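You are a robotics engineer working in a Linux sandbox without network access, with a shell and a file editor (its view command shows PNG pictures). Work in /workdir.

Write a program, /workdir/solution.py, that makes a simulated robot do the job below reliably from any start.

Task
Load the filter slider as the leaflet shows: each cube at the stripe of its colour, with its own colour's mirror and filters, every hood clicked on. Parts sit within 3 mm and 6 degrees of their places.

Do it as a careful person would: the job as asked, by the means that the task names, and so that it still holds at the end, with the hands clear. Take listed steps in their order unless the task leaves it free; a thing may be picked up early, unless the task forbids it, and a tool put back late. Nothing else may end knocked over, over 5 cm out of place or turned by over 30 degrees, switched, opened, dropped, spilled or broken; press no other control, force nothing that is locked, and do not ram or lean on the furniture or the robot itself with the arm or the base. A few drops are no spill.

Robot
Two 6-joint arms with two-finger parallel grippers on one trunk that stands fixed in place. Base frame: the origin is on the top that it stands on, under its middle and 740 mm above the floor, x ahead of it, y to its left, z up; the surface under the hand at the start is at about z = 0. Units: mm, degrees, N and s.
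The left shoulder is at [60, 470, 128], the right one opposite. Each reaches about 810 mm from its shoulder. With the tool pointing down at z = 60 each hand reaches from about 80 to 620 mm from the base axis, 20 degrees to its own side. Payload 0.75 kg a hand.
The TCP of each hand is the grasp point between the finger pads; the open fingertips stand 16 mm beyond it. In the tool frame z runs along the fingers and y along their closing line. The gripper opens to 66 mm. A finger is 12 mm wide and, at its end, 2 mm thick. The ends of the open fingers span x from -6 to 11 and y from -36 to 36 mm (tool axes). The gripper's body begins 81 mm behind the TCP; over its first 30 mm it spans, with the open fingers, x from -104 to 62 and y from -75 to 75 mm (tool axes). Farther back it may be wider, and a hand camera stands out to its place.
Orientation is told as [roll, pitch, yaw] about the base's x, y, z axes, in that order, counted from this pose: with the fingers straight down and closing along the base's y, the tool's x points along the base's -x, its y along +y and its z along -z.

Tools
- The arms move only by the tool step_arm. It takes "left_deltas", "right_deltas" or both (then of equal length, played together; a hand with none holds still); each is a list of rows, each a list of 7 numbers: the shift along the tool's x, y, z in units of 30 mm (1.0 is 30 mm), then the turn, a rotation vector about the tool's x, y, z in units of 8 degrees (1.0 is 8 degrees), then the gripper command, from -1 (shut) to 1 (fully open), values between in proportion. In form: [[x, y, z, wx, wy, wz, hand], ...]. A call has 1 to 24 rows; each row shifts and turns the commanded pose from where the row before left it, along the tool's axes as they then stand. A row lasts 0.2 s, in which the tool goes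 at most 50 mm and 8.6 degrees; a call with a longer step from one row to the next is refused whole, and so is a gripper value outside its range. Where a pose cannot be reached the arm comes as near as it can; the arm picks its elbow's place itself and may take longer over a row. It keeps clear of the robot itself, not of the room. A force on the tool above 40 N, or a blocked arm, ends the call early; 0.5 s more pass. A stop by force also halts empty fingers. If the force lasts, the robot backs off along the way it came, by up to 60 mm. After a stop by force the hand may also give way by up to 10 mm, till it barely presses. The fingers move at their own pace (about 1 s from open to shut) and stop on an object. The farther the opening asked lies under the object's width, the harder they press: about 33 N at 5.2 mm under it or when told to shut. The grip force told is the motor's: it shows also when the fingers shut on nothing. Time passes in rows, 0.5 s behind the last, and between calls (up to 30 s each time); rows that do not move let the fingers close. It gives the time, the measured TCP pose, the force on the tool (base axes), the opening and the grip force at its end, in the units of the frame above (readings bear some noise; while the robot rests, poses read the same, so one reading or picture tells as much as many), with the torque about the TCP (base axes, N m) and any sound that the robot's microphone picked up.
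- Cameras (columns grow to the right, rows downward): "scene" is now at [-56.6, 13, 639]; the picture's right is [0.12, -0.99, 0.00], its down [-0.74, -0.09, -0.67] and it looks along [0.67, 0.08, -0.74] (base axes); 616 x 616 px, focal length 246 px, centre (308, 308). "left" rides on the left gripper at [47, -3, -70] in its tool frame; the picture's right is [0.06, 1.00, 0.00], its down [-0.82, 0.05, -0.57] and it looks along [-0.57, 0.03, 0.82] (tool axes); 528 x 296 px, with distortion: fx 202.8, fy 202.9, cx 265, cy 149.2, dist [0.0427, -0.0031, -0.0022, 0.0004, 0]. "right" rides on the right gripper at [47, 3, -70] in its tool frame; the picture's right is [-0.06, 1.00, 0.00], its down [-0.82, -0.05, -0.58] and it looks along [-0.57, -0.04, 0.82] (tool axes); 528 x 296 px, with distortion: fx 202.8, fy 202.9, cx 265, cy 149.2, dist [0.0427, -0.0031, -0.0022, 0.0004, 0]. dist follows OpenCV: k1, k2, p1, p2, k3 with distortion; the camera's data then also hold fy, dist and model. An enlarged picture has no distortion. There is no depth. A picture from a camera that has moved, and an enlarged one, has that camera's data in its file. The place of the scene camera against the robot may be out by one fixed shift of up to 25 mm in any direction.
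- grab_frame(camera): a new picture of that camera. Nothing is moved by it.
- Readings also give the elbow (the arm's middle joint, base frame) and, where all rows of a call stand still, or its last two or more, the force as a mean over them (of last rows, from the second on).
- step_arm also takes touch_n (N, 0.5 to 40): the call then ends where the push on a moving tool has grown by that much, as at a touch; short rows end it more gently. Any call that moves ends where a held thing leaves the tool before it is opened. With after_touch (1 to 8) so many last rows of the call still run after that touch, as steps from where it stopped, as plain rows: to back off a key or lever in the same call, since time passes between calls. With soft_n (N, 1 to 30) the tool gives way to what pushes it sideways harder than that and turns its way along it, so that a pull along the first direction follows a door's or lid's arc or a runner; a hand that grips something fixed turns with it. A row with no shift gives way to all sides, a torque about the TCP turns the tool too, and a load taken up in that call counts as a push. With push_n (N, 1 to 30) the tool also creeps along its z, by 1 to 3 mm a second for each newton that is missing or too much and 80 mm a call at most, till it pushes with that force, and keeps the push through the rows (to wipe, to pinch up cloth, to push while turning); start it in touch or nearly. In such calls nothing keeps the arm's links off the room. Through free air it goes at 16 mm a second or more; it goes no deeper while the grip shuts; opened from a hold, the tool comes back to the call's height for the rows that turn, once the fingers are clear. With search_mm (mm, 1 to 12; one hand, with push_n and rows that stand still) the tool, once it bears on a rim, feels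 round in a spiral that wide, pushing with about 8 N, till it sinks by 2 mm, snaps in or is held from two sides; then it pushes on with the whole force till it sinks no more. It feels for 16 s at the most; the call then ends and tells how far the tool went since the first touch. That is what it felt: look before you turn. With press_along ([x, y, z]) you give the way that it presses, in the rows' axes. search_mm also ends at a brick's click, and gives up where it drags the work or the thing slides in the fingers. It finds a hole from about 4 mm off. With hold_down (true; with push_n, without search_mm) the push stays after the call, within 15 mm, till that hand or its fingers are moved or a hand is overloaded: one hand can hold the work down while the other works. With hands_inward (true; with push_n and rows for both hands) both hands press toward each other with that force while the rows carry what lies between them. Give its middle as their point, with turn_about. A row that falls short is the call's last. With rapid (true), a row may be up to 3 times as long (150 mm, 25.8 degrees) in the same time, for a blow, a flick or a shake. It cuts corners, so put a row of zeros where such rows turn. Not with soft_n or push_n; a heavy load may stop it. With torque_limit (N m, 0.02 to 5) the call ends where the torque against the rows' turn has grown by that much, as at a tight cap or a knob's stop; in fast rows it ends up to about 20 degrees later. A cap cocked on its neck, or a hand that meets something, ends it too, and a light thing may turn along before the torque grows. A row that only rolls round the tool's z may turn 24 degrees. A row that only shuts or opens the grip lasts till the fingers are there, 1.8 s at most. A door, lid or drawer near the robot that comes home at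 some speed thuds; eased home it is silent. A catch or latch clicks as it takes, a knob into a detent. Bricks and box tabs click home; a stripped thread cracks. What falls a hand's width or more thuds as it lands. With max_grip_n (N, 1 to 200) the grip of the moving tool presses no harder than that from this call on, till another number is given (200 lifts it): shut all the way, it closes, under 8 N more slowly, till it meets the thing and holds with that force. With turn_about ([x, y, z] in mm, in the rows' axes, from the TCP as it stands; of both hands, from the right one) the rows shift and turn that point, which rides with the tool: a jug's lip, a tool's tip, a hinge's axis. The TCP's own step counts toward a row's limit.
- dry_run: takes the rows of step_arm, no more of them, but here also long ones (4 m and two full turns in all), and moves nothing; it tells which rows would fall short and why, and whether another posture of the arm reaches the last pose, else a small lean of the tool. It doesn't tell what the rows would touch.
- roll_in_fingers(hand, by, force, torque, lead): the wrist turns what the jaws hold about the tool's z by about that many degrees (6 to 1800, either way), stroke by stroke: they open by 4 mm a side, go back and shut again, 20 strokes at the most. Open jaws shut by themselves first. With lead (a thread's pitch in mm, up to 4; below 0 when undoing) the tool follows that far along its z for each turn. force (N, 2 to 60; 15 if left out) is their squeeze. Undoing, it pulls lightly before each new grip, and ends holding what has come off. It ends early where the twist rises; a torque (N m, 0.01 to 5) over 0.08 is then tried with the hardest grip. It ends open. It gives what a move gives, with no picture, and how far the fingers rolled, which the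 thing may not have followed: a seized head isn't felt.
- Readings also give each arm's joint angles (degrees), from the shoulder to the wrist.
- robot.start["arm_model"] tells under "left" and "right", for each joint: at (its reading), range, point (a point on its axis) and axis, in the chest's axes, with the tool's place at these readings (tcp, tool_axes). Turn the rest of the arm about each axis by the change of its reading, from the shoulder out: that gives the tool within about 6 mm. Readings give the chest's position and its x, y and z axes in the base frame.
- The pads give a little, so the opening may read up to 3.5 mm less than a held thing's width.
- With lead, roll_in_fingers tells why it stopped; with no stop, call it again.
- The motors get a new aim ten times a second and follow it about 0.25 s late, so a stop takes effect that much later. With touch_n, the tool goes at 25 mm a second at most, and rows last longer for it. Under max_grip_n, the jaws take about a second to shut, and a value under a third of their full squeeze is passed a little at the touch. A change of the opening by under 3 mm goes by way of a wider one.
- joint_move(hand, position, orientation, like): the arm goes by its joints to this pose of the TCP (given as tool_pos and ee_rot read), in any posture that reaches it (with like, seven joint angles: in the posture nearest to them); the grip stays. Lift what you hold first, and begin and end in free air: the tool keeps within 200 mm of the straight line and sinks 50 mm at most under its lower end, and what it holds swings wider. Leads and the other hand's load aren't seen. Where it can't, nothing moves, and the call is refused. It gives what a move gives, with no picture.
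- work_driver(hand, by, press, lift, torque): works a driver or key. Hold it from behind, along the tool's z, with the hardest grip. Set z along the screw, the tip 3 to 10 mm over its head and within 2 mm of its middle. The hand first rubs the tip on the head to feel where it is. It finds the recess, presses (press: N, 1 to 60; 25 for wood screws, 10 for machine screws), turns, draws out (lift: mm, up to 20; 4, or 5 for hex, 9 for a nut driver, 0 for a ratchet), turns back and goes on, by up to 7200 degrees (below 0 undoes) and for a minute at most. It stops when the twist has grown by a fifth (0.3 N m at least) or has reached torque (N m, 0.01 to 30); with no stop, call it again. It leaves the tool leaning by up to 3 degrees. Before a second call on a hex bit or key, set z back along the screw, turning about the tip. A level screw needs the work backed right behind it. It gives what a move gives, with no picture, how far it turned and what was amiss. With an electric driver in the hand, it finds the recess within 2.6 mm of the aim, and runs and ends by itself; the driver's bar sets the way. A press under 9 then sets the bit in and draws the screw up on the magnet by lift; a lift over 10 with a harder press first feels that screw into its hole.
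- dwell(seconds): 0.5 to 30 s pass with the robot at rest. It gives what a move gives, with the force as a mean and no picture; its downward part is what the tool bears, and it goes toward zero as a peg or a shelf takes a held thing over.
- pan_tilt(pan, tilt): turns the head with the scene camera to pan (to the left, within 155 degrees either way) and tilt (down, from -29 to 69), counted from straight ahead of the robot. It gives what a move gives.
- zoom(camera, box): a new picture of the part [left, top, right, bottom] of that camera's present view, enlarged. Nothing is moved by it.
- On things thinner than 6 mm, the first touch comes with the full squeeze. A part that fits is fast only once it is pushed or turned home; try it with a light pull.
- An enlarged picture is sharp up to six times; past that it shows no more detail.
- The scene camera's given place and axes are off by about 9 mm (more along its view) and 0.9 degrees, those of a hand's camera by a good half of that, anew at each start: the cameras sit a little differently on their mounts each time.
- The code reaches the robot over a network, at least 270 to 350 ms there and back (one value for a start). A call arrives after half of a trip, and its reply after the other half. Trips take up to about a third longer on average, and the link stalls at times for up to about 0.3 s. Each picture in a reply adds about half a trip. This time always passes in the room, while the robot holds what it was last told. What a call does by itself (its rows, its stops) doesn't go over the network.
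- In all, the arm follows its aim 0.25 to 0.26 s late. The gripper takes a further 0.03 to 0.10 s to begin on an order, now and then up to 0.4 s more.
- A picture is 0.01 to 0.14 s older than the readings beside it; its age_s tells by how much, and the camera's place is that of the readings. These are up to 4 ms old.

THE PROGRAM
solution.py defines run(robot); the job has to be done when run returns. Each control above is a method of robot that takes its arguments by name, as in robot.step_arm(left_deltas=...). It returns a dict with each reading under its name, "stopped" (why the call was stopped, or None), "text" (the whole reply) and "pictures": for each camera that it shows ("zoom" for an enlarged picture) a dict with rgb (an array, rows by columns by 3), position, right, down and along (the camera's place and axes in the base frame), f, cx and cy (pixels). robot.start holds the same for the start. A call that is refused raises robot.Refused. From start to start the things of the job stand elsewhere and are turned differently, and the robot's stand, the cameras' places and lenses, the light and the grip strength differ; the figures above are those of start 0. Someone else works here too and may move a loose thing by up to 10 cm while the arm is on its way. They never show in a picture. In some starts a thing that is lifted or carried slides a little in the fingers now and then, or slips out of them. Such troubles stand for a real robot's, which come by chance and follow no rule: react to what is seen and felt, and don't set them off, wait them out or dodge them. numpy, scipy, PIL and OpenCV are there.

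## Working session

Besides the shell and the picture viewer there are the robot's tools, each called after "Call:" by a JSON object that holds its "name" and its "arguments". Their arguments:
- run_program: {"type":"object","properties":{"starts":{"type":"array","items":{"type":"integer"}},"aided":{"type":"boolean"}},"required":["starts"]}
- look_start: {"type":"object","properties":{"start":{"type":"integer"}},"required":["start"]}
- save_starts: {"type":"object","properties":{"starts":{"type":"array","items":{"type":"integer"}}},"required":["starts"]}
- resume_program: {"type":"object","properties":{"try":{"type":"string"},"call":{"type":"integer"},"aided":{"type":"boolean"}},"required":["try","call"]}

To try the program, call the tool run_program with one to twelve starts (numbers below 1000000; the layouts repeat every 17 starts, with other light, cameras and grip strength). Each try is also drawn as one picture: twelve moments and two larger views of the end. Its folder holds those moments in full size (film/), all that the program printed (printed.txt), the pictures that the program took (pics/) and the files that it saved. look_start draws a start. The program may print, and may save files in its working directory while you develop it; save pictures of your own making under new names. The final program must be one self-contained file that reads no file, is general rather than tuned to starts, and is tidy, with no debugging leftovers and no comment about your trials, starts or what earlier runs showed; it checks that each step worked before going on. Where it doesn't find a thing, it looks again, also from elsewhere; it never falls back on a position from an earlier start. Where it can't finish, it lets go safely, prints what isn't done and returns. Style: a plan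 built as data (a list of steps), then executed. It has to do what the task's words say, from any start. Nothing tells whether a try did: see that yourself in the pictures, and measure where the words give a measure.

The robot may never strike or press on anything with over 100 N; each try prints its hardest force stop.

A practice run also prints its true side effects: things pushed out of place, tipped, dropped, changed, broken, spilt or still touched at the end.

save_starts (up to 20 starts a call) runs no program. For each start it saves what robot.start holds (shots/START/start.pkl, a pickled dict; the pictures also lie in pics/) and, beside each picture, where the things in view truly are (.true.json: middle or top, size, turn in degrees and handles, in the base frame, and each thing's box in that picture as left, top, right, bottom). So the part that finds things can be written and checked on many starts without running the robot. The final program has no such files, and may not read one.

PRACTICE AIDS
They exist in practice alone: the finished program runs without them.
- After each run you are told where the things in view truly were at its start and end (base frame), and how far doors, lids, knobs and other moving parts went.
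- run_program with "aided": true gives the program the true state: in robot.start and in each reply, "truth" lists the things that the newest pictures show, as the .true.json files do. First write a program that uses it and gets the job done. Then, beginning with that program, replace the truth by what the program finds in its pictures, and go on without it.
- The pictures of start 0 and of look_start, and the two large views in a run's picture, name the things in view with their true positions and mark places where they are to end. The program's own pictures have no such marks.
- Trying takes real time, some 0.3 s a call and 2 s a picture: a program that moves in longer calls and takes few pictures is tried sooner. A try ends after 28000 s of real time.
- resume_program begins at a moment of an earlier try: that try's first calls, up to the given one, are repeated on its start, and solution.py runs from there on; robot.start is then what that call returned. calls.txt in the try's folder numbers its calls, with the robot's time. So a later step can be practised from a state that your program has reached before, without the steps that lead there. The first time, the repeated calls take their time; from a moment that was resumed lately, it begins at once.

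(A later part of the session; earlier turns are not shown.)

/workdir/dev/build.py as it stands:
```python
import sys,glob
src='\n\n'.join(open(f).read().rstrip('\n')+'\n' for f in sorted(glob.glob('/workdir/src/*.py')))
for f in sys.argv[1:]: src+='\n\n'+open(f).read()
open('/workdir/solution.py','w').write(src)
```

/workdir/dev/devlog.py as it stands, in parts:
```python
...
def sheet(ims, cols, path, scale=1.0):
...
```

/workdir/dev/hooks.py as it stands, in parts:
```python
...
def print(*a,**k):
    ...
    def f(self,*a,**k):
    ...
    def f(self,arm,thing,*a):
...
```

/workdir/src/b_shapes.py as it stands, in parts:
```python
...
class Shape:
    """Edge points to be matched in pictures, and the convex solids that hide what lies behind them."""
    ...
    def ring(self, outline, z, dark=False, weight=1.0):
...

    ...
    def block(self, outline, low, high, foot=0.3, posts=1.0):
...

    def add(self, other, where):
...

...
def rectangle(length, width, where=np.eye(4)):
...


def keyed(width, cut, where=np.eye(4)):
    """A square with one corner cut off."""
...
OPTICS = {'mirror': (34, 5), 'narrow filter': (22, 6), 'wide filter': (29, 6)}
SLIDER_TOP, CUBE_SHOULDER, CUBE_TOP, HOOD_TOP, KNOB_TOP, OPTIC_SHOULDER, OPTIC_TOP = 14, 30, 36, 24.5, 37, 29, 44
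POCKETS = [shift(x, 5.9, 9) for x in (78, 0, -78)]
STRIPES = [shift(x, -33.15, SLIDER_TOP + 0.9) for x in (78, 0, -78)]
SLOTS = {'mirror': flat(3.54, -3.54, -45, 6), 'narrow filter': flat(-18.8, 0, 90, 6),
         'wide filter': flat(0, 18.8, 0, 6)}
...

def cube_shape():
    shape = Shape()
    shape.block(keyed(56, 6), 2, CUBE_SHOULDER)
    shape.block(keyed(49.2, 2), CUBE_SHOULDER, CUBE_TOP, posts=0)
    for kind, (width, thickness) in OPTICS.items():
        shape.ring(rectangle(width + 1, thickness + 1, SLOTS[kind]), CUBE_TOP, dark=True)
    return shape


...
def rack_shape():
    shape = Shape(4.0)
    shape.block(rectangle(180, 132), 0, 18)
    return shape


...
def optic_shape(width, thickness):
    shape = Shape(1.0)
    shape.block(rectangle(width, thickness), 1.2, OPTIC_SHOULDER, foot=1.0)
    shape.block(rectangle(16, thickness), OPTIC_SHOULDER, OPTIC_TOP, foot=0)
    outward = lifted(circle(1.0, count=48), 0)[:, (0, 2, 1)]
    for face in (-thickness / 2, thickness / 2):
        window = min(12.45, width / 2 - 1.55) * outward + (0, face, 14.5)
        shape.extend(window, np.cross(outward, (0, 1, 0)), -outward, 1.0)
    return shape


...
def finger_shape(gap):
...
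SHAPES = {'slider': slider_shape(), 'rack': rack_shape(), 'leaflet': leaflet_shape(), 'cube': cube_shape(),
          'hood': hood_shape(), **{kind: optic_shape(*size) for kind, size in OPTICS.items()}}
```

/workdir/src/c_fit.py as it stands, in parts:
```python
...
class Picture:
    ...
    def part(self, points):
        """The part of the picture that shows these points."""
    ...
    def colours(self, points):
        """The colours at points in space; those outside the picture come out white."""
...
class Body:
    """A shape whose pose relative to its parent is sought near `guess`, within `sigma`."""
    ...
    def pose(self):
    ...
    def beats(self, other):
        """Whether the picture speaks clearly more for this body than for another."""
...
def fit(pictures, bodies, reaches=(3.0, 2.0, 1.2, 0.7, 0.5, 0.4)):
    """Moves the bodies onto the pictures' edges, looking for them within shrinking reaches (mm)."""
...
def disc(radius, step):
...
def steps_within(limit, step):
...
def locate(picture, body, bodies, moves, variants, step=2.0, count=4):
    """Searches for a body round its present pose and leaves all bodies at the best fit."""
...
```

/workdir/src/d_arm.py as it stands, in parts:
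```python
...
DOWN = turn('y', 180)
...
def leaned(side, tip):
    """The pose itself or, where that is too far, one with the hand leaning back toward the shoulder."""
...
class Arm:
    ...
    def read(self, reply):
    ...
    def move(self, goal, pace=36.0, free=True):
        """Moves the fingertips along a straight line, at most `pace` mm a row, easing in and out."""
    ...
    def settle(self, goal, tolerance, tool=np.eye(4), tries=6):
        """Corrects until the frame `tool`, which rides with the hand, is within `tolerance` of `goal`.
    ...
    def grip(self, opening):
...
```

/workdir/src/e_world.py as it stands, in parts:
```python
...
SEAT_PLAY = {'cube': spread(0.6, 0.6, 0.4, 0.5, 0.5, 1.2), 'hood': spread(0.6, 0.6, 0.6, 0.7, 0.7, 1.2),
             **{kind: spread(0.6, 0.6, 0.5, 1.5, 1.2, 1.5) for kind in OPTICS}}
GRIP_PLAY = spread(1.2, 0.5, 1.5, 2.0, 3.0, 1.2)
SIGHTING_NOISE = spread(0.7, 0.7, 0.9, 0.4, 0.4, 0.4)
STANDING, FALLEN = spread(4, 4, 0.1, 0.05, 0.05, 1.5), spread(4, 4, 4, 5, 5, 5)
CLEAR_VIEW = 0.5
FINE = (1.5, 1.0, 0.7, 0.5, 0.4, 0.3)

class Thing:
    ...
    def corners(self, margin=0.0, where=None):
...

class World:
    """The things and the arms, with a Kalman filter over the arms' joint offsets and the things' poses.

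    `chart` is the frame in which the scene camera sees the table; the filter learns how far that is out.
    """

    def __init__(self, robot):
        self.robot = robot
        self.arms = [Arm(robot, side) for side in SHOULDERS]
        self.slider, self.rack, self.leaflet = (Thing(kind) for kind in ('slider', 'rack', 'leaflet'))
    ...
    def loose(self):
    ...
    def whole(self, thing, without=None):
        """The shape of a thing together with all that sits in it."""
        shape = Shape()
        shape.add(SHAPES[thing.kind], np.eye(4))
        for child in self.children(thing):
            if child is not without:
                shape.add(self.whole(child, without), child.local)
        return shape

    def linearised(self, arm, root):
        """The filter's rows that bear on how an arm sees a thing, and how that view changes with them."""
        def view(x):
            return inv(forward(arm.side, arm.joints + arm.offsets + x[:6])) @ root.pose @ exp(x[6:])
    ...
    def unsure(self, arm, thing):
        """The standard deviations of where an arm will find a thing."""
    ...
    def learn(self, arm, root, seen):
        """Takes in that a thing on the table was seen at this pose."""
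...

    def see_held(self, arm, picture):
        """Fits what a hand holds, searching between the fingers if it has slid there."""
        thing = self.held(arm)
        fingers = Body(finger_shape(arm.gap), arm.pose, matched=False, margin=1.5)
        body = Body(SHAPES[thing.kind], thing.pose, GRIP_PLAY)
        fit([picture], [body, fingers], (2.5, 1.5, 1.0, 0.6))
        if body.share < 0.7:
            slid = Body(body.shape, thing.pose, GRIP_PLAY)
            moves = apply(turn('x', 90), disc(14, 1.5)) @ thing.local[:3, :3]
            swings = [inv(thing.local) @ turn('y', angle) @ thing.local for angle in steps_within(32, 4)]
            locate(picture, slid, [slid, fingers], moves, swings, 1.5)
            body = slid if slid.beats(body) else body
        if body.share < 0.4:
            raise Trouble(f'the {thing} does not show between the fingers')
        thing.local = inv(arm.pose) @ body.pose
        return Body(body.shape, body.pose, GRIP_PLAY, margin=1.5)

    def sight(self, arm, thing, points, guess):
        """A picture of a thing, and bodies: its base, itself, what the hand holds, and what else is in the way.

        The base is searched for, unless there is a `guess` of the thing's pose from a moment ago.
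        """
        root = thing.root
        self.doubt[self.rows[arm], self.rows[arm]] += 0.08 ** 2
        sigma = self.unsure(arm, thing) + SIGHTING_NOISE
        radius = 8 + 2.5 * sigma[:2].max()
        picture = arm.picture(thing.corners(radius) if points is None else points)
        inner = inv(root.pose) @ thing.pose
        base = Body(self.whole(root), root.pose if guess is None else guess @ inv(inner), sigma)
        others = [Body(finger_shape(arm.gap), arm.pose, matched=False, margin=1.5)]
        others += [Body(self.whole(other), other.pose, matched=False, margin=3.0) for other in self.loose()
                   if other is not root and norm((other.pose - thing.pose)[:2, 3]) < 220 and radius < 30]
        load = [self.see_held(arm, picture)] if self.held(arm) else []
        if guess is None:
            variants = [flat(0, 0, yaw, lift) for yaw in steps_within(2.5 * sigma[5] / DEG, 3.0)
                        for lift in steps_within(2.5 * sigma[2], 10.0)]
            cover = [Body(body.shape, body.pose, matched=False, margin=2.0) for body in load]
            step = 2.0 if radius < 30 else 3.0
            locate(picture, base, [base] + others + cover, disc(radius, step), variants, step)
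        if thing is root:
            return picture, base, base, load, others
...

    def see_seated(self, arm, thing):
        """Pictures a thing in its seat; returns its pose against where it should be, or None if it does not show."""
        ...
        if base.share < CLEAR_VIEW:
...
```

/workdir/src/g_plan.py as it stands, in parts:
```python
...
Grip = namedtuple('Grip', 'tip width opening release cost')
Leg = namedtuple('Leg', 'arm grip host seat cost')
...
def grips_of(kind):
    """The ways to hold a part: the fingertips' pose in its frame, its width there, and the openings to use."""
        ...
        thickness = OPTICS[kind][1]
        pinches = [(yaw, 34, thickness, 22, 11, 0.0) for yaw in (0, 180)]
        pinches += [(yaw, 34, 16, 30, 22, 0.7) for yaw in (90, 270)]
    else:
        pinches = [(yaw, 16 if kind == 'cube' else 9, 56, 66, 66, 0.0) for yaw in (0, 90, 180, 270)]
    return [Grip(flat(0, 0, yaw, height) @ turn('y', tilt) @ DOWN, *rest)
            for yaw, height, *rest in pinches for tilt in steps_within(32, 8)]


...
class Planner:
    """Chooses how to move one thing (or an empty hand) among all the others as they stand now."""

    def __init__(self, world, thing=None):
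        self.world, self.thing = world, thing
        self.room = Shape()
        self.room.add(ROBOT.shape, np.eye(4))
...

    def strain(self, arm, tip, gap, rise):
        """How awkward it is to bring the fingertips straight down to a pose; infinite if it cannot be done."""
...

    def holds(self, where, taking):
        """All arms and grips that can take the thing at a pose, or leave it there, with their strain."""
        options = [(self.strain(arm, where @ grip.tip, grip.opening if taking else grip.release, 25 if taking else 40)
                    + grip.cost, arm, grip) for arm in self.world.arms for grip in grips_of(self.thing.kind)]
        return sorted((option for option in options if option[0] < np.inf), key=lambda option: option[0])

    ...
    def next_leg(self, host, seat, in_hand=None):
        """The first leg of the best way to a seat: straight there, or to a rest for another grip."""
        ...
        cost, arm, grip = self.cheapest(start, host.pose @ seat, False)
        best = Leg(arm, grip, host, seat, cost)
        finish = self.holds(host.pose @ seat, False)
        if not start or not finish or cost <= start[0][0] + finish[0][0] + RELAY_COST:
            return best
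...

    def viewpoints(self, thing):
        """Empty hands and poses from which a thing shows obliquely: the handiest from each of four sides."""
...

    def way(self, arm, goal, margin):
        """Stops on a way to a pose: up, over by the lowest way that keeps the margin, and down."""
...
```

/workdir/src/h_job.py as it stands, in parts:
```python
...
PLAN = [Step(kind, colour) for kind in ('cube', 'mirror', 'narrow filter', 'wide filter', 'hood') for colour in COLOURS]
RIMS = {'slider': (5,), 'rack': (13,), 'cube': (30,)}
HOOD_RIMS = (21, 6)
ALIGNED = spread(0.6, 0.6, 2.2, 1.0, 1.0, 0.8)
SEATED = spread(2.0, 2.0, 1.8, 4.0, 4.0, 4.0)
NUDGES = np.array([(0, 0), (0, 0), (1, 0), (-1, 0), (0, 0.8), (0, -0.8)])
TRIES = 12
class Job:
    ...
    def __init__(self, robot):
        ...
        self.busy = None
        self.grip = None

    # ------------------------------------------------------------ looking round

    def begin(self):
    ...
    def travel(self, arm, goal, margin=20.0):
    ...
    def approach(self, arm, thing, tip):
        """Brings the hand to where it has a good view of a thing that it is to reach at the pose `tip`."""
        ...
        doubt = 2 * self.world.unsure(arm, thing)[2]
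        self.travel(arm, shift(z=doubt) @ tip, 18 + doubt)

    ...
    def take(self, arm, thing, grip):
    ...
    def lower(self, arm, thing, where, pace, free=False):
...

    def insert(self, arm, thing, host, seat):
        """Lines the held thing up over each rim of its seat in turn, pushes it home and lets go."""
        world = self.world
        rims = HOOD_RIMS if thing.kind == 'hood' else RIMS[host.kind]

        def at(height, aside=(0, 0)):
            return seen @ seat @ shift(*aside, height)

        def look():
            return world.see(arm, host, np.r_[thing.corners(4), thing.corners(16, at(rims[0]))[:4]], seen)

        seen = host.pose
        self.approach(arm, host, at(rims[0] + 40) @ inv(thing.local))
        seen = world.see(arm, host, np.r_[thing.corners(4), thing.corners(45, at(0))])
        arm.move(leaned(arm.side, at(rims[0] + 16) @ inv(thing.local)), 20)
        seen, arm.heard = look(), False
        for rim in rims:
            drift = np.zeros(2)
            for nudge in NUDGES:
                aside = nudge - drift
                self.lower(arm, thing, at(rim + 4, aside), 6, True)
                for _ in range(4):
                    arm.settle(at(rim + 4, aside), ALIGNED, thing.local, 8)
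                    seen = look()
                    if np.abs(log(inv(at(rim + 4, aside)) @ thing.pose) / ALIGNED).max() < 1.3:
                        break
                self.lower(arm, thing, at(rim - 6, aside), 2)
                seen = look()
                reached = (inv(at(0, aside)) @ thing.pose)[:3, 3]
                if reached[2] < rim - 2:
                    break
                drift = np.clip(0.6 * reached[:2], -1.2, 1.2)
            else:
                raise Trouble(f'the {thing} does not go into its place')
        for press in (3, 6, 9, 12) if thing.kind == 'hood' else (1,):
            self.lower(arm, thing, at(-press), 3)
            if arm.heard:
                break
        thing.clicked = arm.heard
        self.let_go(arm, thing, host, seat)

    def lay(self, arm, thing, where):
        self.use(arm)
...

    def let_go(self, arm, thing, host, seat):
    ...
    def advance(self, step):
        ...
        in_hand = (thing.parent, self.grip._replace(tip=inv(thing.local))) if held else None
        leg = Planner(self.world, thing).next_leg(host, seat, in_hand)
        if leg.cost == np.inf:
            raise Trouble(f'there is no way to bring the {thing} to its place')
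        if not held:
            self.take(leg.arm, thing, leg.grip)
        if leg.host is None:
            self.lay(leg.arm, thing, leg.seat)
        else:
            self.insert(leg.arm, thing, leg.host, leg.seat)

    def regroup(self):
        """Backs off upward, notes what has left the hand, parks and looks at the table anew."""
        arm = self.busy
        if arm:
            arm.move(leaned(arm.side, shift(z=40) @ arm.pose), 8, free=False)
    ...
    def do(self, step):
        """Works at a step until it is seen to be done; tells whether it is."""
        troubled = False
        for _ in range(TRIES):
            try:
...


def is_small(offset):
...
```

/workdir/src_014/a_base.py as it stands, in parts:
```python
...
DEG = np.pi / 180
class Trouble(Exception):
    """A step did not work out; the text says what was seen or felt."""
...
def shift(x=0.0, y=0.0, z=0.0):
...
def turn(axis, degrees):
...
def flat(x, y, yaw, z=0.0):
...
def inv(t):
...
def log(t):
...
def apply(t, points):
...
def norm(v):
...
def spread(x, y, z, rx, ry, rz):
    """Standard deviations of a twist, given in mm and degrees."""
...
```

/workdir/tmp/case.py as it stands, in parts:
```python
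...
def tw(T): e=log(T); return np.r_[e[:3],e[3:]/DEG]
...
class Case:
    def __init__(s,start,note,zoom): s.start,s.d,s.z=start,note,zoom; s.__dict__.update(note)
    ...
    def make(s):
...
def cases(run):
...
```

```bash
cd /workdir && python tmp/lags.py '015*' 'hood|slider' | sed 's/left //;s/right //;s/ cube//' | grep -v "^202 hood [a-z]*$"
```

```text
200 red slider | (-0.3 0.3 z0.3 F5) (0.1 -0.2 z0.4 F0)
200 green slider | (-0.3 0.4 z1.3 F4) (0.4 0.2 z0.9 F2)
200 blue slider | (-0.1 0.1 z1.5 F6) (0.1 0.2 z1.1 F3)
200 hood red | (-0.6 -0.2 z-0.9 F0) | (0.7 1.4 z5.6 F4) | (0.2 0.6 z0.7 F6) (0.0 -0.1 z3.5 F4)
200 hood green | (-0.7 0.7 z-0.4 F2) | (0.4 0.6 z1.4 F4) (-0.1 -0.1 z2.9 F10)
200 hood blue | (-0.2 0.1 z0.7 F3) | (-0.4 0.1 z-0.6 F3) (0.4 0.4 z2.0 F9)
201 red slider | (-1.0 0.5 z4.6 F11) | (-0.3 0.3 z1.8 F1) (0.1 -0.0 z1.4 F-2)
201 green slider | (-0.7 0.5 z4.5 F10) | (-0.8 0.7 z2.8 F1) (0.0 0.3 z1.6 F-1)
201 blue slider | (-1.4 0.5 z1.0 F-3) (-0.8 0.3 z1.0 F-4)
201 hood red | (-0.2 0.4 z0.8 F3) | (-0.4 -0.5 z1.0 F7) (-0.3 -0.2 z3.9 F1)
201 hood green |
201 hood green | (0.8 0.1 z-0.9 F2) | (-0.1 0.2 z-0.1 F4) (-0.5 0.3 z3.3 F8)
201 hood blue | (0.6 -0.3 z-0.7 F2) | (0.1 0.3 z1.8 F4) (0.2 0.0 z2.8 F9)
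202 red slider | (0.3 0.0 z0.8 F4) (0.4 -0.1 z0.5 F0)
202 green slider | (-1.5 -2.0 z6.6 F6) | (-1.7 -0.8 z1.1 F0) (-0.5 0.1 z0.8 F0)
202 blue slider | (-0.0 -0.1 z1.0 F5) (-0.3 0.8 z1.9 F-3)
202 hood red | (0.1 1.0 z-0.6 F0) | (-0.1 -0.4 z3.1 F5) (0.5 -0.9 z4.4 F8)
202 hood green | (0.8 0.3 z-1.4 F0)
202 hood green | (0.5 -0.5 z1.8 F-1) | (-0.1 -0.2 z5.1 F-1) | (0.2 -0.8 z1.1 F7) (0.3 -0.4 z4.0 F7)
203 red slider | (0.1 0.6 z1.6 F3) (-0.2 0.1 z0.5 F3)
203 green slider | (-0.4 0.5 z1.0 F3) (-0.2 0.0 z0.5 F0)
203 blue slider | (-0.2 0.0 z-0.2 F8) (0.1 -0.0 z0.3 F0)
203 hood red | (-0.5 0.4 z1.8 F2) | (-0.7 0.6 z4.7 F7) | (-0.1 -0.1 z1.5 F2) (-1.0 0.1 z3.5 F9)
203 hood green | (-0.2 -1.2 z1.9 F2) | (-0.1 -0.1 z1.4 F3) (-0.7 -0.2 z2.6 F1)
203 hood blue | (-1.2 -0.7 z0.5 F2) | (0.2 0.9 z1.0 F6) (0.3 0.3 z2.9 F12)
205 red slider | (-0.1 -0.1 z0.2 F10) (-0.1 0.4 z0.3 F4)
205 green slider | (-0.4 0.1 z0.5 F9) (-0.4 0.3 z0.4 F5)
205 blue slider | (-0.1 0.0 z0.6 F3) (-0.3 -0.2 z0.5 F-3)
205 hood red | (0.9 0.9 z0.3 F3) | (0.5 -0.2 z1.0 F7) (-0.4 0.2 z4.3 F12)
205 hood green | (1.4 0.5 z-0.9 F3)
205 hood green | (0.6 0.8 z1.1 F3) | (-0.2 -0.0 z1.6 F1) (-0.5 0.1 z3.4 F7)
205 hood blue | (0.0 -0.6 z-0.7 F0) | (-0.2 0.2 z1.2 F7) (-0.2 0.5 z4.2 F10)
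206 red slider | (-0.7 -1.0 z5.1 F6) | (0.1 -0.2 z0.9 F5) (0.4 -0.1 z0.8 F0)
206 green slider | (-0.1 -0.1 z0.7 F6) (-0.0 -0.5 z0.8 F4)
206 blue slider | (-0.1 -0.3 z1.9 F-1) (-0.5 -0.1 z2.7 F1)
206 hood red | (0.9 1.0 z-1.1 F2) | (0.2 -0.6 z1.0 F5) (0.1 -0.3 z3.6 F8)
206 hood green | (0.9 0.7 z-1.1 F1) | (-0.8 -0.4 z0.2 F7) (-0.0 0.4 z1.8 F8)
206 hood blue | (0.7 0.5 z-1.6 F-2) | (0.1 -0.2 z1.8 F0) (0.3 -0.5 z3.5 F-4) (-0.0 -0.3 z5.3 F7)
```

```bash
cd /workdir && cat runs/014_start112/printed.txt | tail -5; cat > tmp/rack.py <<'E'
exec(open('/workdir/tmp/case.py').read())
ims=[]
for s,ns in ((205,(105,113)),(200,(90,100)),(203,(80,105))):
    C=cases('015_start%d'%s); k=0
    for n,c in C.items():
        if n<ns[0] or c.fn!='see' or len(c.args)>1: continue
        w,arm,t=c.make()
        if t.parent is not w.rack: continue
        picture,base,body,load,others=w.sight(arm,t,*c.args,None); fit([picture],[base,body]+others,FINE)
        res={}
        for o in w.things:
            if o.kind in OPTICS and o.parent is not w.rack:
                W_,T_=OPTICS[o.kind]; r=[]
                for a,b,d in (((-W_/2+1,T_/2),(W_/2-1,T_/2),(0,-1,0)),((-W_/2+1,-T_/2),(W_/2-1,-T_/2),(0,1,0)),((W_/2,-2.5),(W_/2,2.5),(-1,0,0)),((-W_/2,-2.5),(-W_/2,2.5),(1,0,0))):
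                    pts=np.linspace((*a,13),(*b,13),8); offs=np.arange(-9,3,.1)
                    prof=np.array([picture.colours(apply(base.pose@o.home,pts+np.array(d)*q)[None]).mean() for q in offs])
                    g=np.gradient(prof); r.append('%.1f(%.0f)'%(-offs[g.argmin()],g.min()*10) if prof.max()<254 else '-')
                if r!=['-']*4: print(s,n,o,r)
        ims.append(picture.rgb); k+=1
        if k==2: break
dl.sheet(ims,3,'tmp/a.png')
E
python tmp/rack.py
```

```text
t=839 red wide filter: the red wide filter is not in sight
t=839 red wide filter: the red wide filter is not in sight
t=839 red wide filter: the red wide filter is not in sight
t=839 red wide filter: the red wide filter is not in sight
t=839 Not done: red wide filter, green wide filter, blue wide filter, red hood, green hood, blue hood
205 113 green mirror ['8.6(-15)', '2.2(-3)', '3.3(-2)', '-0.7(-4)']
205 113 red narrow filter ['0.4(-46)', '0.4(-77)', '0.6(-59)', '0.2(-76)']
205 113 green wide filter ['0.5(-49)', '0.4(-85)', '-', '0.4(-94)']
205 113 blue narrow filter ['0.2(-64)', '0.2(-48)', '0.8(-44)', '0.1(-54)']
205 113 red mirror ['0.5(-40)', '0.5(-46)', '-', '0.4(-60)']
205 113 red wide filter ['3.5(-1)', '9.0(-3)', '8.8(-15)', '5.8(-1)']
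205 113 blue mirror ['0.2(-86)', '0.5(-62)', '0.7(-65)', '0.2(-79)']
205 113 green narrow filter ['0.3(-77)', '0.7(-36)', '-', '0.3(-89)']
200 90 green mirror ['0.5(-163)', '0.5(-162)', '0.4(-153)', '0.6(-199)']
200 90 red narrow filter ['-2.0(-1)', '0.6(-16)', '7.3(-2)', '0.8(-131)']
200 90 blue narrow filter ['0.6(-109)', '0.5(-146)', '0.7(-142)', '0.7(-141)']
200 90 red mirror ['4.5(-4)', '5.5(-3)', '-', '8.2(-2)']
200 90 blue mirror ['0.6(-83)', '0.5(-84)', '0.2(-82)', '1.0(-57)']
200 99 red narrow filter ['0.4(-84)', '0.7(-57)', '0.7(-151)', '-']
200 99 red mirror ['0.4(-148)', '0.6(-108)', '0.6(-138)', '0.7(-158)']
200 99 blue mirror ['0.5(-151)', '0.6(-158)', '0.6(-210)', '-']
200 99 green narrow filter ['0.6(-161)', '0.5(-154)', '0.5(-147)', '0.7(-185)']
203 80 green mirror ['0.4(-137)', '0.7(-209)', '0.8(-170)', '0.3(-212)']
203 80 red narrow filter ['0.4(-149)', '0.7(-242)', '-', '0.6(-265)']
203 80 blue mirror ['0.4(-84)', '0.8(-85)', '-', '0.4(-143)']
203 89 green mirror ['0.6(-202)', '0.5(-207)', '0.6(-247)', '0.5(-192)']
203 89 red narrow filter ['0.8(-199)', '0.3(-268)', '-', '0.6(-273)']
203 89 blue narrow filter ['0.6(-124)', '0.3(-220)', '0.6(-160)', '0.7(-207)']
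203 89 blue mirror ['0.8(-126)', '0.4(-92)', '-', '0.7(-196)']
```

View /workdir/tmp/a.png

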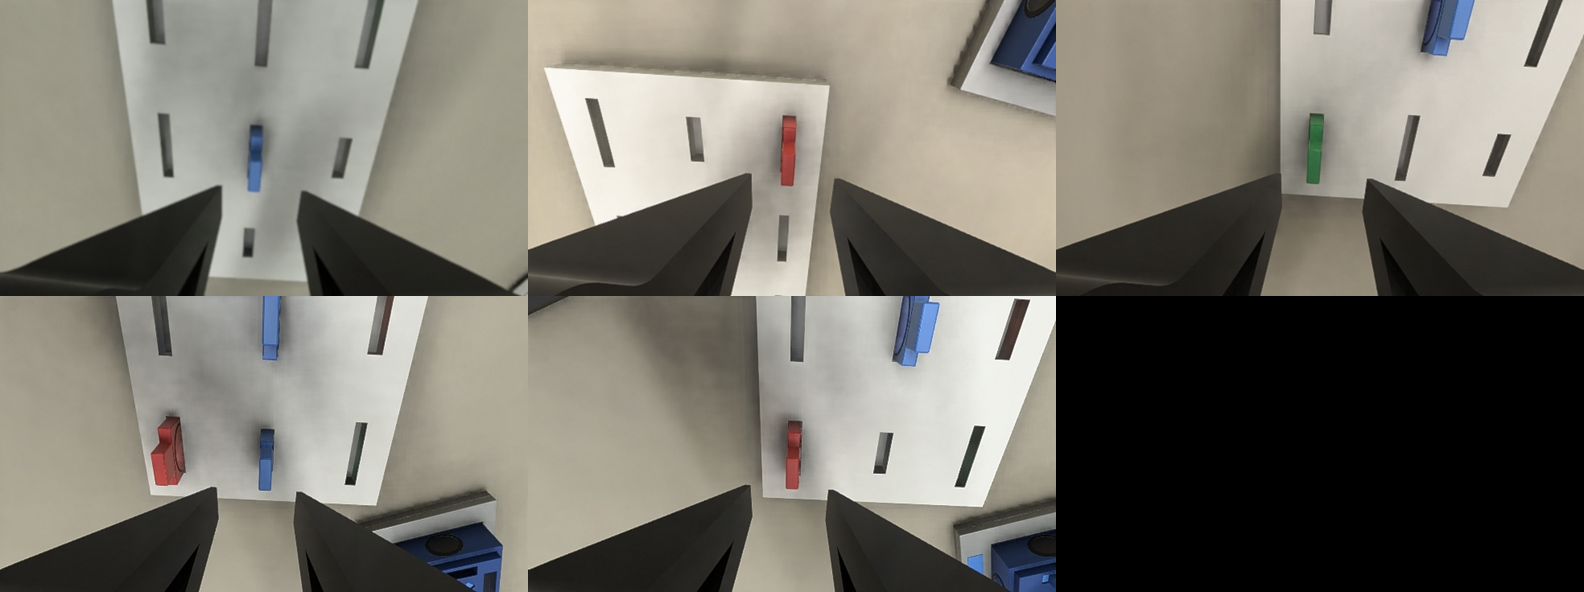

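```bash
cd /workdir && cp -r src src_015 && python - <<'E'
import re
def sub(f,a,b,n=1):
    s=open(f).read(); assert s.count(a)>=1,(f,a); open(f,'w').write(s.replace(a,b) if n==0 else s.replace(a,b,n))
# shapes
sub('src/b_shapes.py','''def cube_shape():
    shape = Shape()
    shape.block(keyed(56, 6), 2, CUBE_SHOULDER)
    shape.block(keyed(49.2, 2), CUBE_SHOULDER, CUBE_TOP, posts=0)
    for kind, (width, thickness) in OPTICS.items():
        shape.ring(rectangle(width + 1, thickness + 1, SLOTS[kind]), CUBE_TOP, dark=True)
''','''def slot_outline(kind, where):
    width, thickness = OPTICS[kind]
    return rectangle(width + 1, thickness + 1, where)


def cube_shape():
    shape = Shape()
    shape.block(keyed(56, 6), 2, CUBE_SHOULDER)
    shape.block(keyed(49.2, 2), CUBE_SHOULDER, CUBE_TOP, posts=0)
    for kind, slot in SLOTS.items():
        shape.ring(slot_outline(kind, slot), CUBE_TOP, dark=True)
''')
sub('src/b_shapes.py','shape.block(rectangle(180, 132), 0, 18)','shape.block(rectangle(180, 132), 0, RACK_TOP)')
sub('src/b_shapes.py','''SLIDER_TOP, CUBE_SHOULDER, CUBE_TOP, HOOD_TOP, KNOB_TOP, OPTIC_SHOULDER, OPTIC_TOP = 14, 30, 36, 24.5, 37, 29, 44
''','''SLIDER_TOP, RACK_TOP = 14, 18
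CUBE_SHOULDER, CUBE_TOP = 30, 36
HOOD_TOP, KNOB_TOP = 24.5, 37
OPTIC_SHOULDER, OPTIC_TOP = 29, 44
''')
sub('src/b_shapes.py','''    shape = Shape(1.0)
    shape.block(rectangle(width, thickness), 1.2, OPTIC_SHOULDER, foot=1.0)
    shape.block(rectangle(16, thickness), OPTIC_SHOULDER, OPTIC_TOP, foot=0)
''','''    """A plate with a window and a tab; its few short edges tell most about its pose, so they count more."""
    shape = Shape(1.0)
    shape.block(rectangle(width, thickness), 1.2, OPTIC_SHOULDER, foot=1.0)
    shape.block(rectangle(16, thickness), OPTIC_SHOULDER, OPTIC_TOP, foot=0)
    shape.weights *= 1 + 2 * np.abs(shape.tangents[:, 1])
''')
# world
sub('src/e_world.py','''GRIP_PLAY = spread(1.2, 0.5, 1.5, 2.0, 3.0, 1.2)
''','''GRIP_PLAY = spread(1.2, 0.5, 1.5, 2.0, 3.0, 1.2)
EDGE_ON_PLAY = spread(0.8, 0.4, 0.15, 1.5, 2.5, 1.0)
''')
sub('src/e_world.py','''                shape.add(self.whole(child, without), child.local)
        return shape
''','''                shape.add(self.whole(child, without), child.local)
        for optic in self.things if thing is self.rack else ():
            if optic.kind in OPTICS and optic.parent is not thing:
                shape.ring(slot_outline(optic.kind, optic.home), RACK_TOP, dark=True)
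        return shape
''')
s=open('src/e_world.py').read()
a=s.index('    def see_held('); b=s.index('    def see_seated(')
s=s[:a]+'''    def see_held(self, arm, picture):
        """Fits what a hand holds, searching between the fingers if it has slid or swung there."""
        thing = self.held(arm)
        play = EDGE_ON_PLAY if arm.gap < 10 else GRIP_PLAY
        body = Body(SHAPES[thing.kind], thing.pose, play)
        fit([picture], [body, fingers_of(arm)], (2.5, 1.5, 1.0, 0.6))
        moves = apply(turn('x', 90), disc(14, 1.5)) @ thing.local[:3, :3]
        for content, swing in ((0.7, 4), (0.5, 32)):
            if body.share < content:
                slid = Body(body.shape, thing.pose, GRIP_PLAY)
                swings = [inv(thing.local) @ turn('y', angle) @ thing.local for angle in steps_within(swing, 4)]
                locate(picture, slid, [slid, fingers_of(arm)], moves, swings, 1.5, 6)
                body = slid if slid.beats(body) else body
        if body.share < 0.35:
            raise Trouble(f'the {thing} does not show between the fingers')
        thing.local = inv(arm.pose) @ body.pose
        return Body(body.shape, body.pose, play, margin=1.5)

    def sight(self, arm, thing, points, guess):
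        """A picture of a thing, and bodies: its base, itself, what the hand holds, and what else is in the way.

        The base is searched for, unless a `guess` of the thing's pose from a moment ago still fits.
        """
        root = thing.root
        self.doubt[self.rows[arm], self.rows[arm]] += 0.08 ** 2
        sigma = self.unsure(arm, thing) + SIGHTING_NOISE
        radius = 8 + 2.5 * sigma[:2].max()
        picture = arm.picture(thing.corners(radius) if points is None else points)
        others = [fingers_of(arm)] + [Body(self.whole(other), other.pose, matched=False, margin=3.0)
                                      for other in self.loose() if other is not root and radius < 30
                                      and norm((other.pose - thing.pose)[:2, 3]) < 220]
        load = [self.see_held(arm, picture)] if self.held(arm) else []
        covers = others + [Body(body.shape, body.pose, matched=False, margin=2.0) for body in load]
        inner = inv(root.pose) @ thing.pose
        base, sought = (Body(self.whole(root), root.pose if guess is None else guess @ inv(inner), sigma) for _ in 'ab')
        if guess is not None:
            fit([picture], [base] + covers, FINE[:3])
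        if guess is None or (base.share < 0.65 and base.seen > FEW):
            variants = [flat(0, 0, yaw, lift) for yaw in steps_within(2.5 * sigma[5] / DEG, 3.0)
                        for lift in steps_within(2.5 * sigma[2], 10.0)]
            step = 2.0 if radius < 30 else 3.0
            locate(picture, sought, [sought] + covers, disc(radius, step), variants, step)
            base = sought if sought.beats(base) else base
        if thing is root:
            return picture, base, base, load, others
        base.shape = self.whole(root, thing)
        return picture, base, Body(self.whole(thing), inner, SEAT_PLAY[thing.kind], base), load, others

    def see(self, arm, thing, points=None, guess=None):
        """Pictures a thing, with what the hand holds, and returns its pose in the frame of the arm's pose."""
        picture, base, body, load, others = self.sight(arm, thing, points, guess)
        bodies = list(dict.fromkeys([base, body]))
        fit([picture], bodies + load + others, FINE)
        found, seen = np.sum([(part.found, part.seen) for part in bodies], axis=0)
        unclear = seen > FEW and found < CLEAR_VIEW * seen
        if unclear or (guess is None and (seen <= FEW or (body.seen > FEW and body.share < 0.4))):
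            raise Trouble(f'the {thing} does not show where it was expected')
        in_hand = inv(arm.pose) @ body.pose
        for held in load:
            self.held(arm).local = inv(arm.pose) @ held.pose
        self.learn(arm, thing.root, base.pose)
        return arm.pose @ in_hand

'''+s[b:]
s=s.replace('CLEAR_VIEW = 0.5\n','CLEAR_VIEW, FEW = 0.5, 30\n')
s=s.replace('''class World:
''','''def fingers_of(arm):
    """The fingers as a body that hides things; the pads give, so they stand wider than they read."""
    return Body(finger_shape(arm.gap + 1.0), arm.pose, matched=False, margin=1.2)


class World:
''')
open('src/e_world.py','w').write(s)
# plan
sub('src/g_plan.py','''        pinches = [(yaw, 34, thickness, 22, 11, 0.0) for yaw in (0, 180)]
        pinches += [(yaw, 34, 16, 30, 22, 0.7) for yaw in (90, 270)]
    else:
        pinches = [(yaw, 16 if kind == 'cube' else 9, 56, 66, 66, 0.0) for yaw in (0, 90, 180, 270)]
    return [Grip(flat(0, 0, yaw, height) @ turn('y', tilt) @ DOWN, *rest)
''','''        pinches = [(yaw, 32.7, thickness, 22, 11, 0.0) for yaw in (0, 180)]
        pinches += [(yaw, 33, 16, 30, 22, 0.7) for yaw in (90, 270)]
    else:
        pinches = [(yaw, 13 if kind == 'cube' else 6.5, 56, 66, 66, 0.0) for yaw in (0, 90, 180, 270)]
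    return [Grip(flat(0, 0, yaw, height + 5 * np.sin(abs(tilt) * DEG)) @ turn('y', tilt) @ DOWN, *rest)
''')
sub('src/g_plan.py','''    def __init__(self, world, thing=None):
        self.world, self.thing = world, thing
''','''    def __init__(self, world, thing=None, failed=()):
        self.world, self.thing, self.failed = world, thing, failed
''')
sub('src/g_plan.py','''    def holds(self, where, taking):''','''    def mistrust(self, arm, grip):
        """The extra cost of a grip like those of the legs that have failed."""
        return sum(leg.arm is arm and norm(log(inv(leg.grip.tip) @ grip.tip)[3:]) < 12 * DEG
                   for leg in self.failed) ** 2 / 2

    def holds(self, where, taking):''')
sub('src/g_plan.py','''                    + grip.cost, arm, grip) for arm in self.world.arms for grip in grips_of(self.thing.kind)]''',
'''                    + grip.cost + self.mistrust(arm, grip), arm, grip)
                   for arm in self.world.arms for grip in grips_of(self.thing.kind)]''')
sub('src/g_plan.py','''        best = Leg(arm, grip, host, seat, cost)
''','''        best = Leg(arm, grip, host, seat, cost + (self.mistrust(*in_hand) if in_hand else 0))
''')
sub('src/g_plan.py','if not start or not finish or cost <= start','if not start or not finish or best.cost <= start')
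sub('src/g_plan.py','''    def viewpoints(self, thing):''','''    def outlook(self, arm, tip):
        """A pose to look from: this one or, after each failure, another beside it."""
        poses = [pose(tip[:3, :3] @ aside * (1, 1, 0)) @ tip for aside in ((0, 45, 0), (0, -45, 0), (40, 0, 0))]
        poses = [tip] + [other for other in poses if self.strain(arm, other, arm.opening, 0) < np.inf]
        return poses[len(self.failed) % len(poses)]

    def viewpoints(self, thing):''')
# job
sub('src/h_job.py','''RIMS = {'slider': (5,), 'rack': (13,), 'cube': (30,)}
HOOD_RIMS = (21, 6)
''','''Rim = namedtuple('Rim', 'height probes')
RIMS = {'slider': [Rim(5, [6])], 'rack': [Rim(13, [6, 12])], 'cube': [Rim(30, [6, 15])]}
HOOD_RIMS = [Rim(21, [6]), Rim(6, [6])]
HOVER = 8
''')
sub('src/h_job.py','''        self.grip = None

''','''        self.grip = None
        self.failed = []

''')
sub('src/h_job.py','''        self.travel(arm, shift(z=doubt) @ tip, 18 + doubt)''','''        self.travel(arm, Planner(self.world, None, self.failed).outlook(arm, shift(z=doubt) @ tip), 18 + doubt)''')
s=open('src/h_job.py').read()
a=s.index('    def insert('); b=s.index('    def lay(')
s=s[:a]+'''    def insert(self, arm, thing, host, seat):
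        """Lines the held thing up over each rim of its seat in turn, pushes it home and lets go."""
        world = self.world
        rims = HOOD_RIMS if thing.kind == 'hood' else RIMS[host.kind]
        top = rims[0].height

        def at(height, aside=(0, 0)):
            return seen @ seat @ shift(*aside, height)

        def look():
            return world.see(arm, host, np.r_[thing.corners(4), thing.corners(16, at(top))[:4]], seen)

        seen = host.pose
        self.approach(arm, host, at(top + 40) @ inv(thing.local))
        seen = world.see(arm, host, np.r_[thing.corners(4), thing.corners(45, at(0))])
        arm.move(leaned(arm.side, at(top + 20) @ inv(thing.local)), 20)
        seen, arm.heard = look(), False
        for rim, probes in rims:
            drift, hover = np.zeros(2), rim + (HOVER if thing.kind in OPTICS else 5)
            for nudge in NUDGES:
                aside = nudge - drift
                self.lower(arm, thing, at(hover, aside), 6, True)
                for _ in range(4):
                    arm.settle(at(hover, aside), ALIGNED, thing.local, 8)
                    seen = look()
                    if np.abs(log(inv(at(hover, aside)) @ thing.pose) / ALIGNED).max() < 1.3:
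                        break
                for depth in probes:
                    self.lower(arm, thing, at(rim - depth, aside), 2.5)
                    seen = look() if depth == probes[0] else seen
                    reached = (inv(at(rim, aside)) @ thing.pose)[:3, 3]
                    if reached[2] > 1 - depth / 2:
                        break
                else:
                    break
                drift = np.clip(0.6 * reached[:2], -1.2, 1.2)
                if thing.kind in OPTICS and abs(reached[2]) > 2:
                    # Seen edge on, a slide in the fingers hardly shows; where the foot met the rim tells it.
                    thing.local = inv(arm.pose) @ shift(z=-np.clip(reached[2], -2, 8)) @ thing.pose
            else:
                raise Trouble(f'the {thing} does not go into its place')
        for press in (3, 6, 9, 12) if thing.kind == 'hood' else (1,):
            self.lower(arm, thing, at(-press), 3)
            if arm.heard:
                break
        thing.clicked = arm.heard
        self.let_go(arm, thing, host, seat)

'''+s[b:]
s=s.replace('''        leg = Planner(self.world, thing).next_leg(host, seat, in_hand)
''','''        leg = Planner(self.world, thing, self.failed).next_leg(host, seat, in_hand)
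''').replace('''        if not held:
            self.take(leg.arm, thing, leg.grip)
        if leg.host is None:
            self.lay(leg.arm, thing, leg.seat)
        else:
            self.insert(leg.arm, thing, leg.host, leg.seat)
''','''        try:
            if not held:
                self.take(leg.arm, thing, leg.grip)
            if leg.host is None:
                self.lay(leg.arm, thing, leg.seat)
            else:
                self.insert(leg.arm, thing, leg.host, leg.seat)
        except Trouble:
            self.failed.append(leg)
            raise
''').replace('''        troubled = False
        for _ in range(TRIES):''','''        troubled, self.failed = False, []
        for _ in range(TRIES):''')
open('src/h_job.py','w').write(s)
E
cat > tmp/replay.py <<'E'
exec(open('/workdir/tmp/case.py').read())
# replays all looks of the given runs with the present code; lists Troubles and big changes of the held pose
for run in sys.argv[1:]:
    t0=time.time(); C=cases(run); bad=0
    for n,c in C.items():
        w,arm,t=c.make(); h=w.held(arm); b=h.local if h else None
        try:
            r=getattr(w,c.fn)(arm,t,*c.args)
            if c.fn=='see_seated' and (r is None or not is_small(r)): print(run,n,'SEAT',t,None if r is None else tw(r))
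        except Trouble as e: print(run,n,e); continue
        if h and np.abs(tw(inv(b)@h.local)/(1.5,1.5,2,3,3,3)).max()>1: print(run,n,h,'gap %.0f'%arm.gap,tw(inv(b)@h.local))
    print(run,len(C),time.time()-t0)
E
(python tmp/replay.py 015_start205 015_start201 015_start200 > tmp/r1.txt & python tmp/replay.py 015_start202 015_start206 015_start203 > tmp/r2.txt; wait); cat tmp/r1.txt tmp/r2.txt
```

```text
015_start205 120 blue wide filter gap 5 [-1.15 -0.39 -3.62 -0.73  2.02 -1.29]
015_start205 133 blue wide filter gap 5 [-2.95  0.24 -5.61  0.61  2.94  0.36]
015_start205 134 blue wide filter gap 5 [-2.65 -0.49 -2.14 -0.95  4.26 -1.42]
015_start205 135 blue wide filter gap 5 [ 1.57  0.41  0.01  0.59 -2.79  0.67]
015_start205 140 blue wide filter gap 5 [-3.54 -0.15 -6.53 -0.86  3.25 -2.52]
015_start205 172 hood gap 55 [ 0.02 -0.05 -4.56 -0.03 -0.43 -0.28]
015_start205 174 132.1871190071106
015_start201 5 red cube gap 55 [-0.22 -0.02 -7.31 -0.15  0.83  0.11]
015_start201 27 blue cube gap 56 [-1.12 -0.67 -3.19 -0.32  1.97  0.16]
015_start201 121 blue wide filter gap 5 [ 1.11 -0.02 -5.49  0.14  0.24 -0.15]
015_start201 122 blue wide filter gap 5 [-1.52  0.58  7.82  0.75 -0.89 -0.51]
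015_start201 123 blue wide filter gap 5 [ 0.94  0.2  -5.26  1.06  1.35 -0.79]
015_start201 132 hood gap 55 [ 0.05 -0.15 -2.32 -0.64  0.15  0.34]
015_start201 153 113.25130891799927
015_start200 118 the hood does not show where it was expected
015_start200 146 108.48381567001343
015_start202 27 blue cube gap 56 [ 0.47 -0.78 -3.62 -0.47 -1.44  0.25]
015_start202 43 red mirror gap 4 [-0.65  0.24 -5.    0.47 -1.52 -1.56]
015_start202 76 red narrow filter gap 15 [-0.09 -0.17  2.19 -2.18  0.41 -0.55]
015_start202 175 hood gap 55 [-5.12  0.06 -2.4   0.27 -3.83  0.11]
015_start202 177 hood gap 55 [ 1.33 -0.03 -1.15 -0.09 -7.38  0.09]
015_start202 178 hood gap 55 [ 0.49 -0.01 -2.48 -0.11 -4.3   0.08]
015_start202 170 146.63289332389832
015_start206 145 106.06293869018555
015_start203 139 108.0179214477539
```

```bash
cd /workdir && python - <<'E'
s=open('src/e_world.py').read()
s=s.replace('''        moves = apply(turn('x', 90), disc(14, 1.5)) @ thing.local[:3, :3]
''','''        moves = SLIDES @ thing.local[:3, :3]
''').replace('''FINE = (''','''SLIDES = np.array([(x, 0, z) for x, z, _ in disc(14, 1.5) if z > -3.5])
FINE = (''')
open('src/e_world.py','w').write(s)
E
python dev/build.py dev/hooks.py && python -c "import solution" && timeout 500 python tmp/sv2.py 2>&1 | tail -20; cat tmp/sv2.py | head -30
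```

```text
100 MB
exec(open('/workdir/tmp/sv.py').read())
import time,pickle
for s in map(int,sys.argv[1:]):
    r=Fake(s); w=World(r); t0=time.time(); S=Survey(w,None); S.read_colours(); tr=r.g[0][2]['truth']; dt=time.time()-t0
    err=[]
    for t in w.things:
        if t.lost: print('LOST',t); continue
        if t.kind in ('rack','leaflet'): continue
        nm={'slider':'filter slider','cube':'filter cube','hood':'light hood'}.get(t.kind,t.kind)
        P=t.pose@shift(13*(t.kind=='slider'))
        c=min([u for u in tr if u['name']==nm],key=lambda u:norm(P[:2,3]-u['centre'][:2]))
        err.append([*(P[:2,3]-c['centre'][:2]),wrap(yaw_of(P)-c['yaw'],{'hood':90,'cube':360,'slider':360}.get(t.kind,180))])
    err=np.array(err); m=np.median(err,0)
    print(s,'%.0fs'%dt,'off',m,'dev',np.abs(err-m).max(0),'shares',np.array([b.share*10 for b in S.found.values()]).round().astype(int),'leaf',w.leaflet.pose[:2,3].round(),''.join(t.colour[0]+t.kind[0] for t in sorted(w.children(w.rack),key=lambda t:(t.local[1,3],t.local[0,3]))),flush=True)
    pickle.dump(([(t.kind,t.colour,t.local,t.parent is not None) for t in w.things],w.pockets),open('/workdir/tmp/map%d.pkl'%s,'wb'))
import resource; print(resource.getrusage(0).ru_maxrss//1024,'MB')
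```

```bash
cd /workdir && mkdir -p tmp/oldmaps && cp tmp/map1*.pkl tmp/oldmaps/ && (python tmp/sv2.py 100 101 102 103 104 105 106 107 108 > tmp/r1.txt & python tmp/sv2.py 109 110 111 112 113 114 115 116 > tmp/r2.txt; wait); cat tmp/r1.txt tmp/r2.txt; python - <<'E'
import pickle,numpy as np
for s in range(100,117):
    a,b=(pickle.load(open('/workdir/tmp/%smap%d.pkl'%(d,s),'rb'))[0] for d in ('','oldmaps/'))
    same=[(x[0],x[1])==(y[0],y[1]) for x,y in zip(a,b)]
    if not all(same): print(s,'differs')
E
```

```text
100 32s off [-19.6  -0.3  -0.2] dev [4.4 2.  1. ] shares [10  9 10 10 10 10 10 10 10] leaf [504.  34.] gmrngwbnbwrmrwbmgn
101 31s off [ -6.1 -22.3   0.1] dev [2.8 1.1 0.8] shares [10  8 10 10 10  9 10 10 10] leaf [464.  65.] gmrngwbnbwrmrwbmgn
102 35s off [-16.1  -6.   -0.8] dev [2.6 1.1 1.1] shares [10  9 10 10  9 10 10 10 10] leaf [521. 175.] gmrngwbnbwrmrwbmgn
103 41s off [ 1.1 -9.   0.5] dev [3.8 1.  0.5] shares [10  9 10  9 10 10 10 10 10] leaf [437. 149.] gmrngwbnbwrmrwbmgn
104 44s off [ 6.6 16.7 -0.1] dev [2.8 0.9 0.6] shares [10  8 10 10 10 10 10 10 10] leaf [430. -38.] gmrngwbnbwrmrwbmgn
105 38s off [3.1 3.  0.9] dev [10.5  3.6  0.6] shares [10 10 10 10  9 10 10 10 10] leaf [493.  -4.] gmrngwbnbwrmrwbmgn
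106 38s off [-8.2  6.9 -0.7] dev [2.2 1.8 0.7] shares [10  9 10  9 10  9 10 10 10] leaf [457. 152.] gmrngwbnbwrmrwbmgn
107 37s off [ -7.2 -10.1  -0.9] dev [11.2  4.8  0.7] shares [10  8 10 10 10 10 10 10 10] leaf [575.  51.] gmrngwbnbwrmrwbmgn
108 26s off [-24.5   1.7   1.5] dev [11.8  3.4  0.8] shares [10  8 10  9 10 10 10 10 10] leaf [341. 274.] gmrngwbnbwrmrwbmgn
448 MB
109 32s off [ -6.4 -10.   -0. ] dev [1.6 1.1 0.7] shares [10  9 10  9  9  9 10 10 10] leaf [417. 189.] gmrngwbnbwrmrwbmgn
110 32s off [-18.2 -11.9  -0.6] dev [4.8 1.3 0.6] shares [10  8 10 10  9 10  9  9 10] leaf [574. -54.] gmrngwbnbwrmrwbmgn
111 34s off [ 1.9 -0.1  0.2] dev [5.1 1.  0.7] shares [10  8 10  9 10  9 10 10 10] leaf [497.  71.] gmrngwbnbwrmrwbmgn
112 47s off [-17.8  12.1   0.9] dev [12.   2.3  0.4] shares [10  8 10  9 10  9 10  9  9] leaf [448.   8.] gmrngwbnbwrmrwbmgn
113 44s off [-5.1 -3.4 -0.8] dev [5.4 2.5 0.7] shares [10  8 10 10 10  8 10 10 10] leaf [377. 115.] gmrngwbnbwrmrwbmgn
114 38s off [ 4.6 -4.5  0.1] dev [2.6 0.6 0.8] shares [10  9 10  9 10 10 10 10 10] leaf [585.  26.] gmrngwbnbwrmrwbmgn
115 39s off [ 0.2 -3.1  0.7] dev [4.  1.8 0.8] shares [10  9 10  9 10  9 10 10 10] leaf [574.  67.] gmrngwbnbwrmrwbmgn
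116 37s off [-1.7 -1.9 -0.1] dev [2.9 1.8 0.5] shares [10  9 10  9 10  9 10 10  9] leaf [508.   1.] gmrngwbnbwrmrwbmgn
453 MB
```

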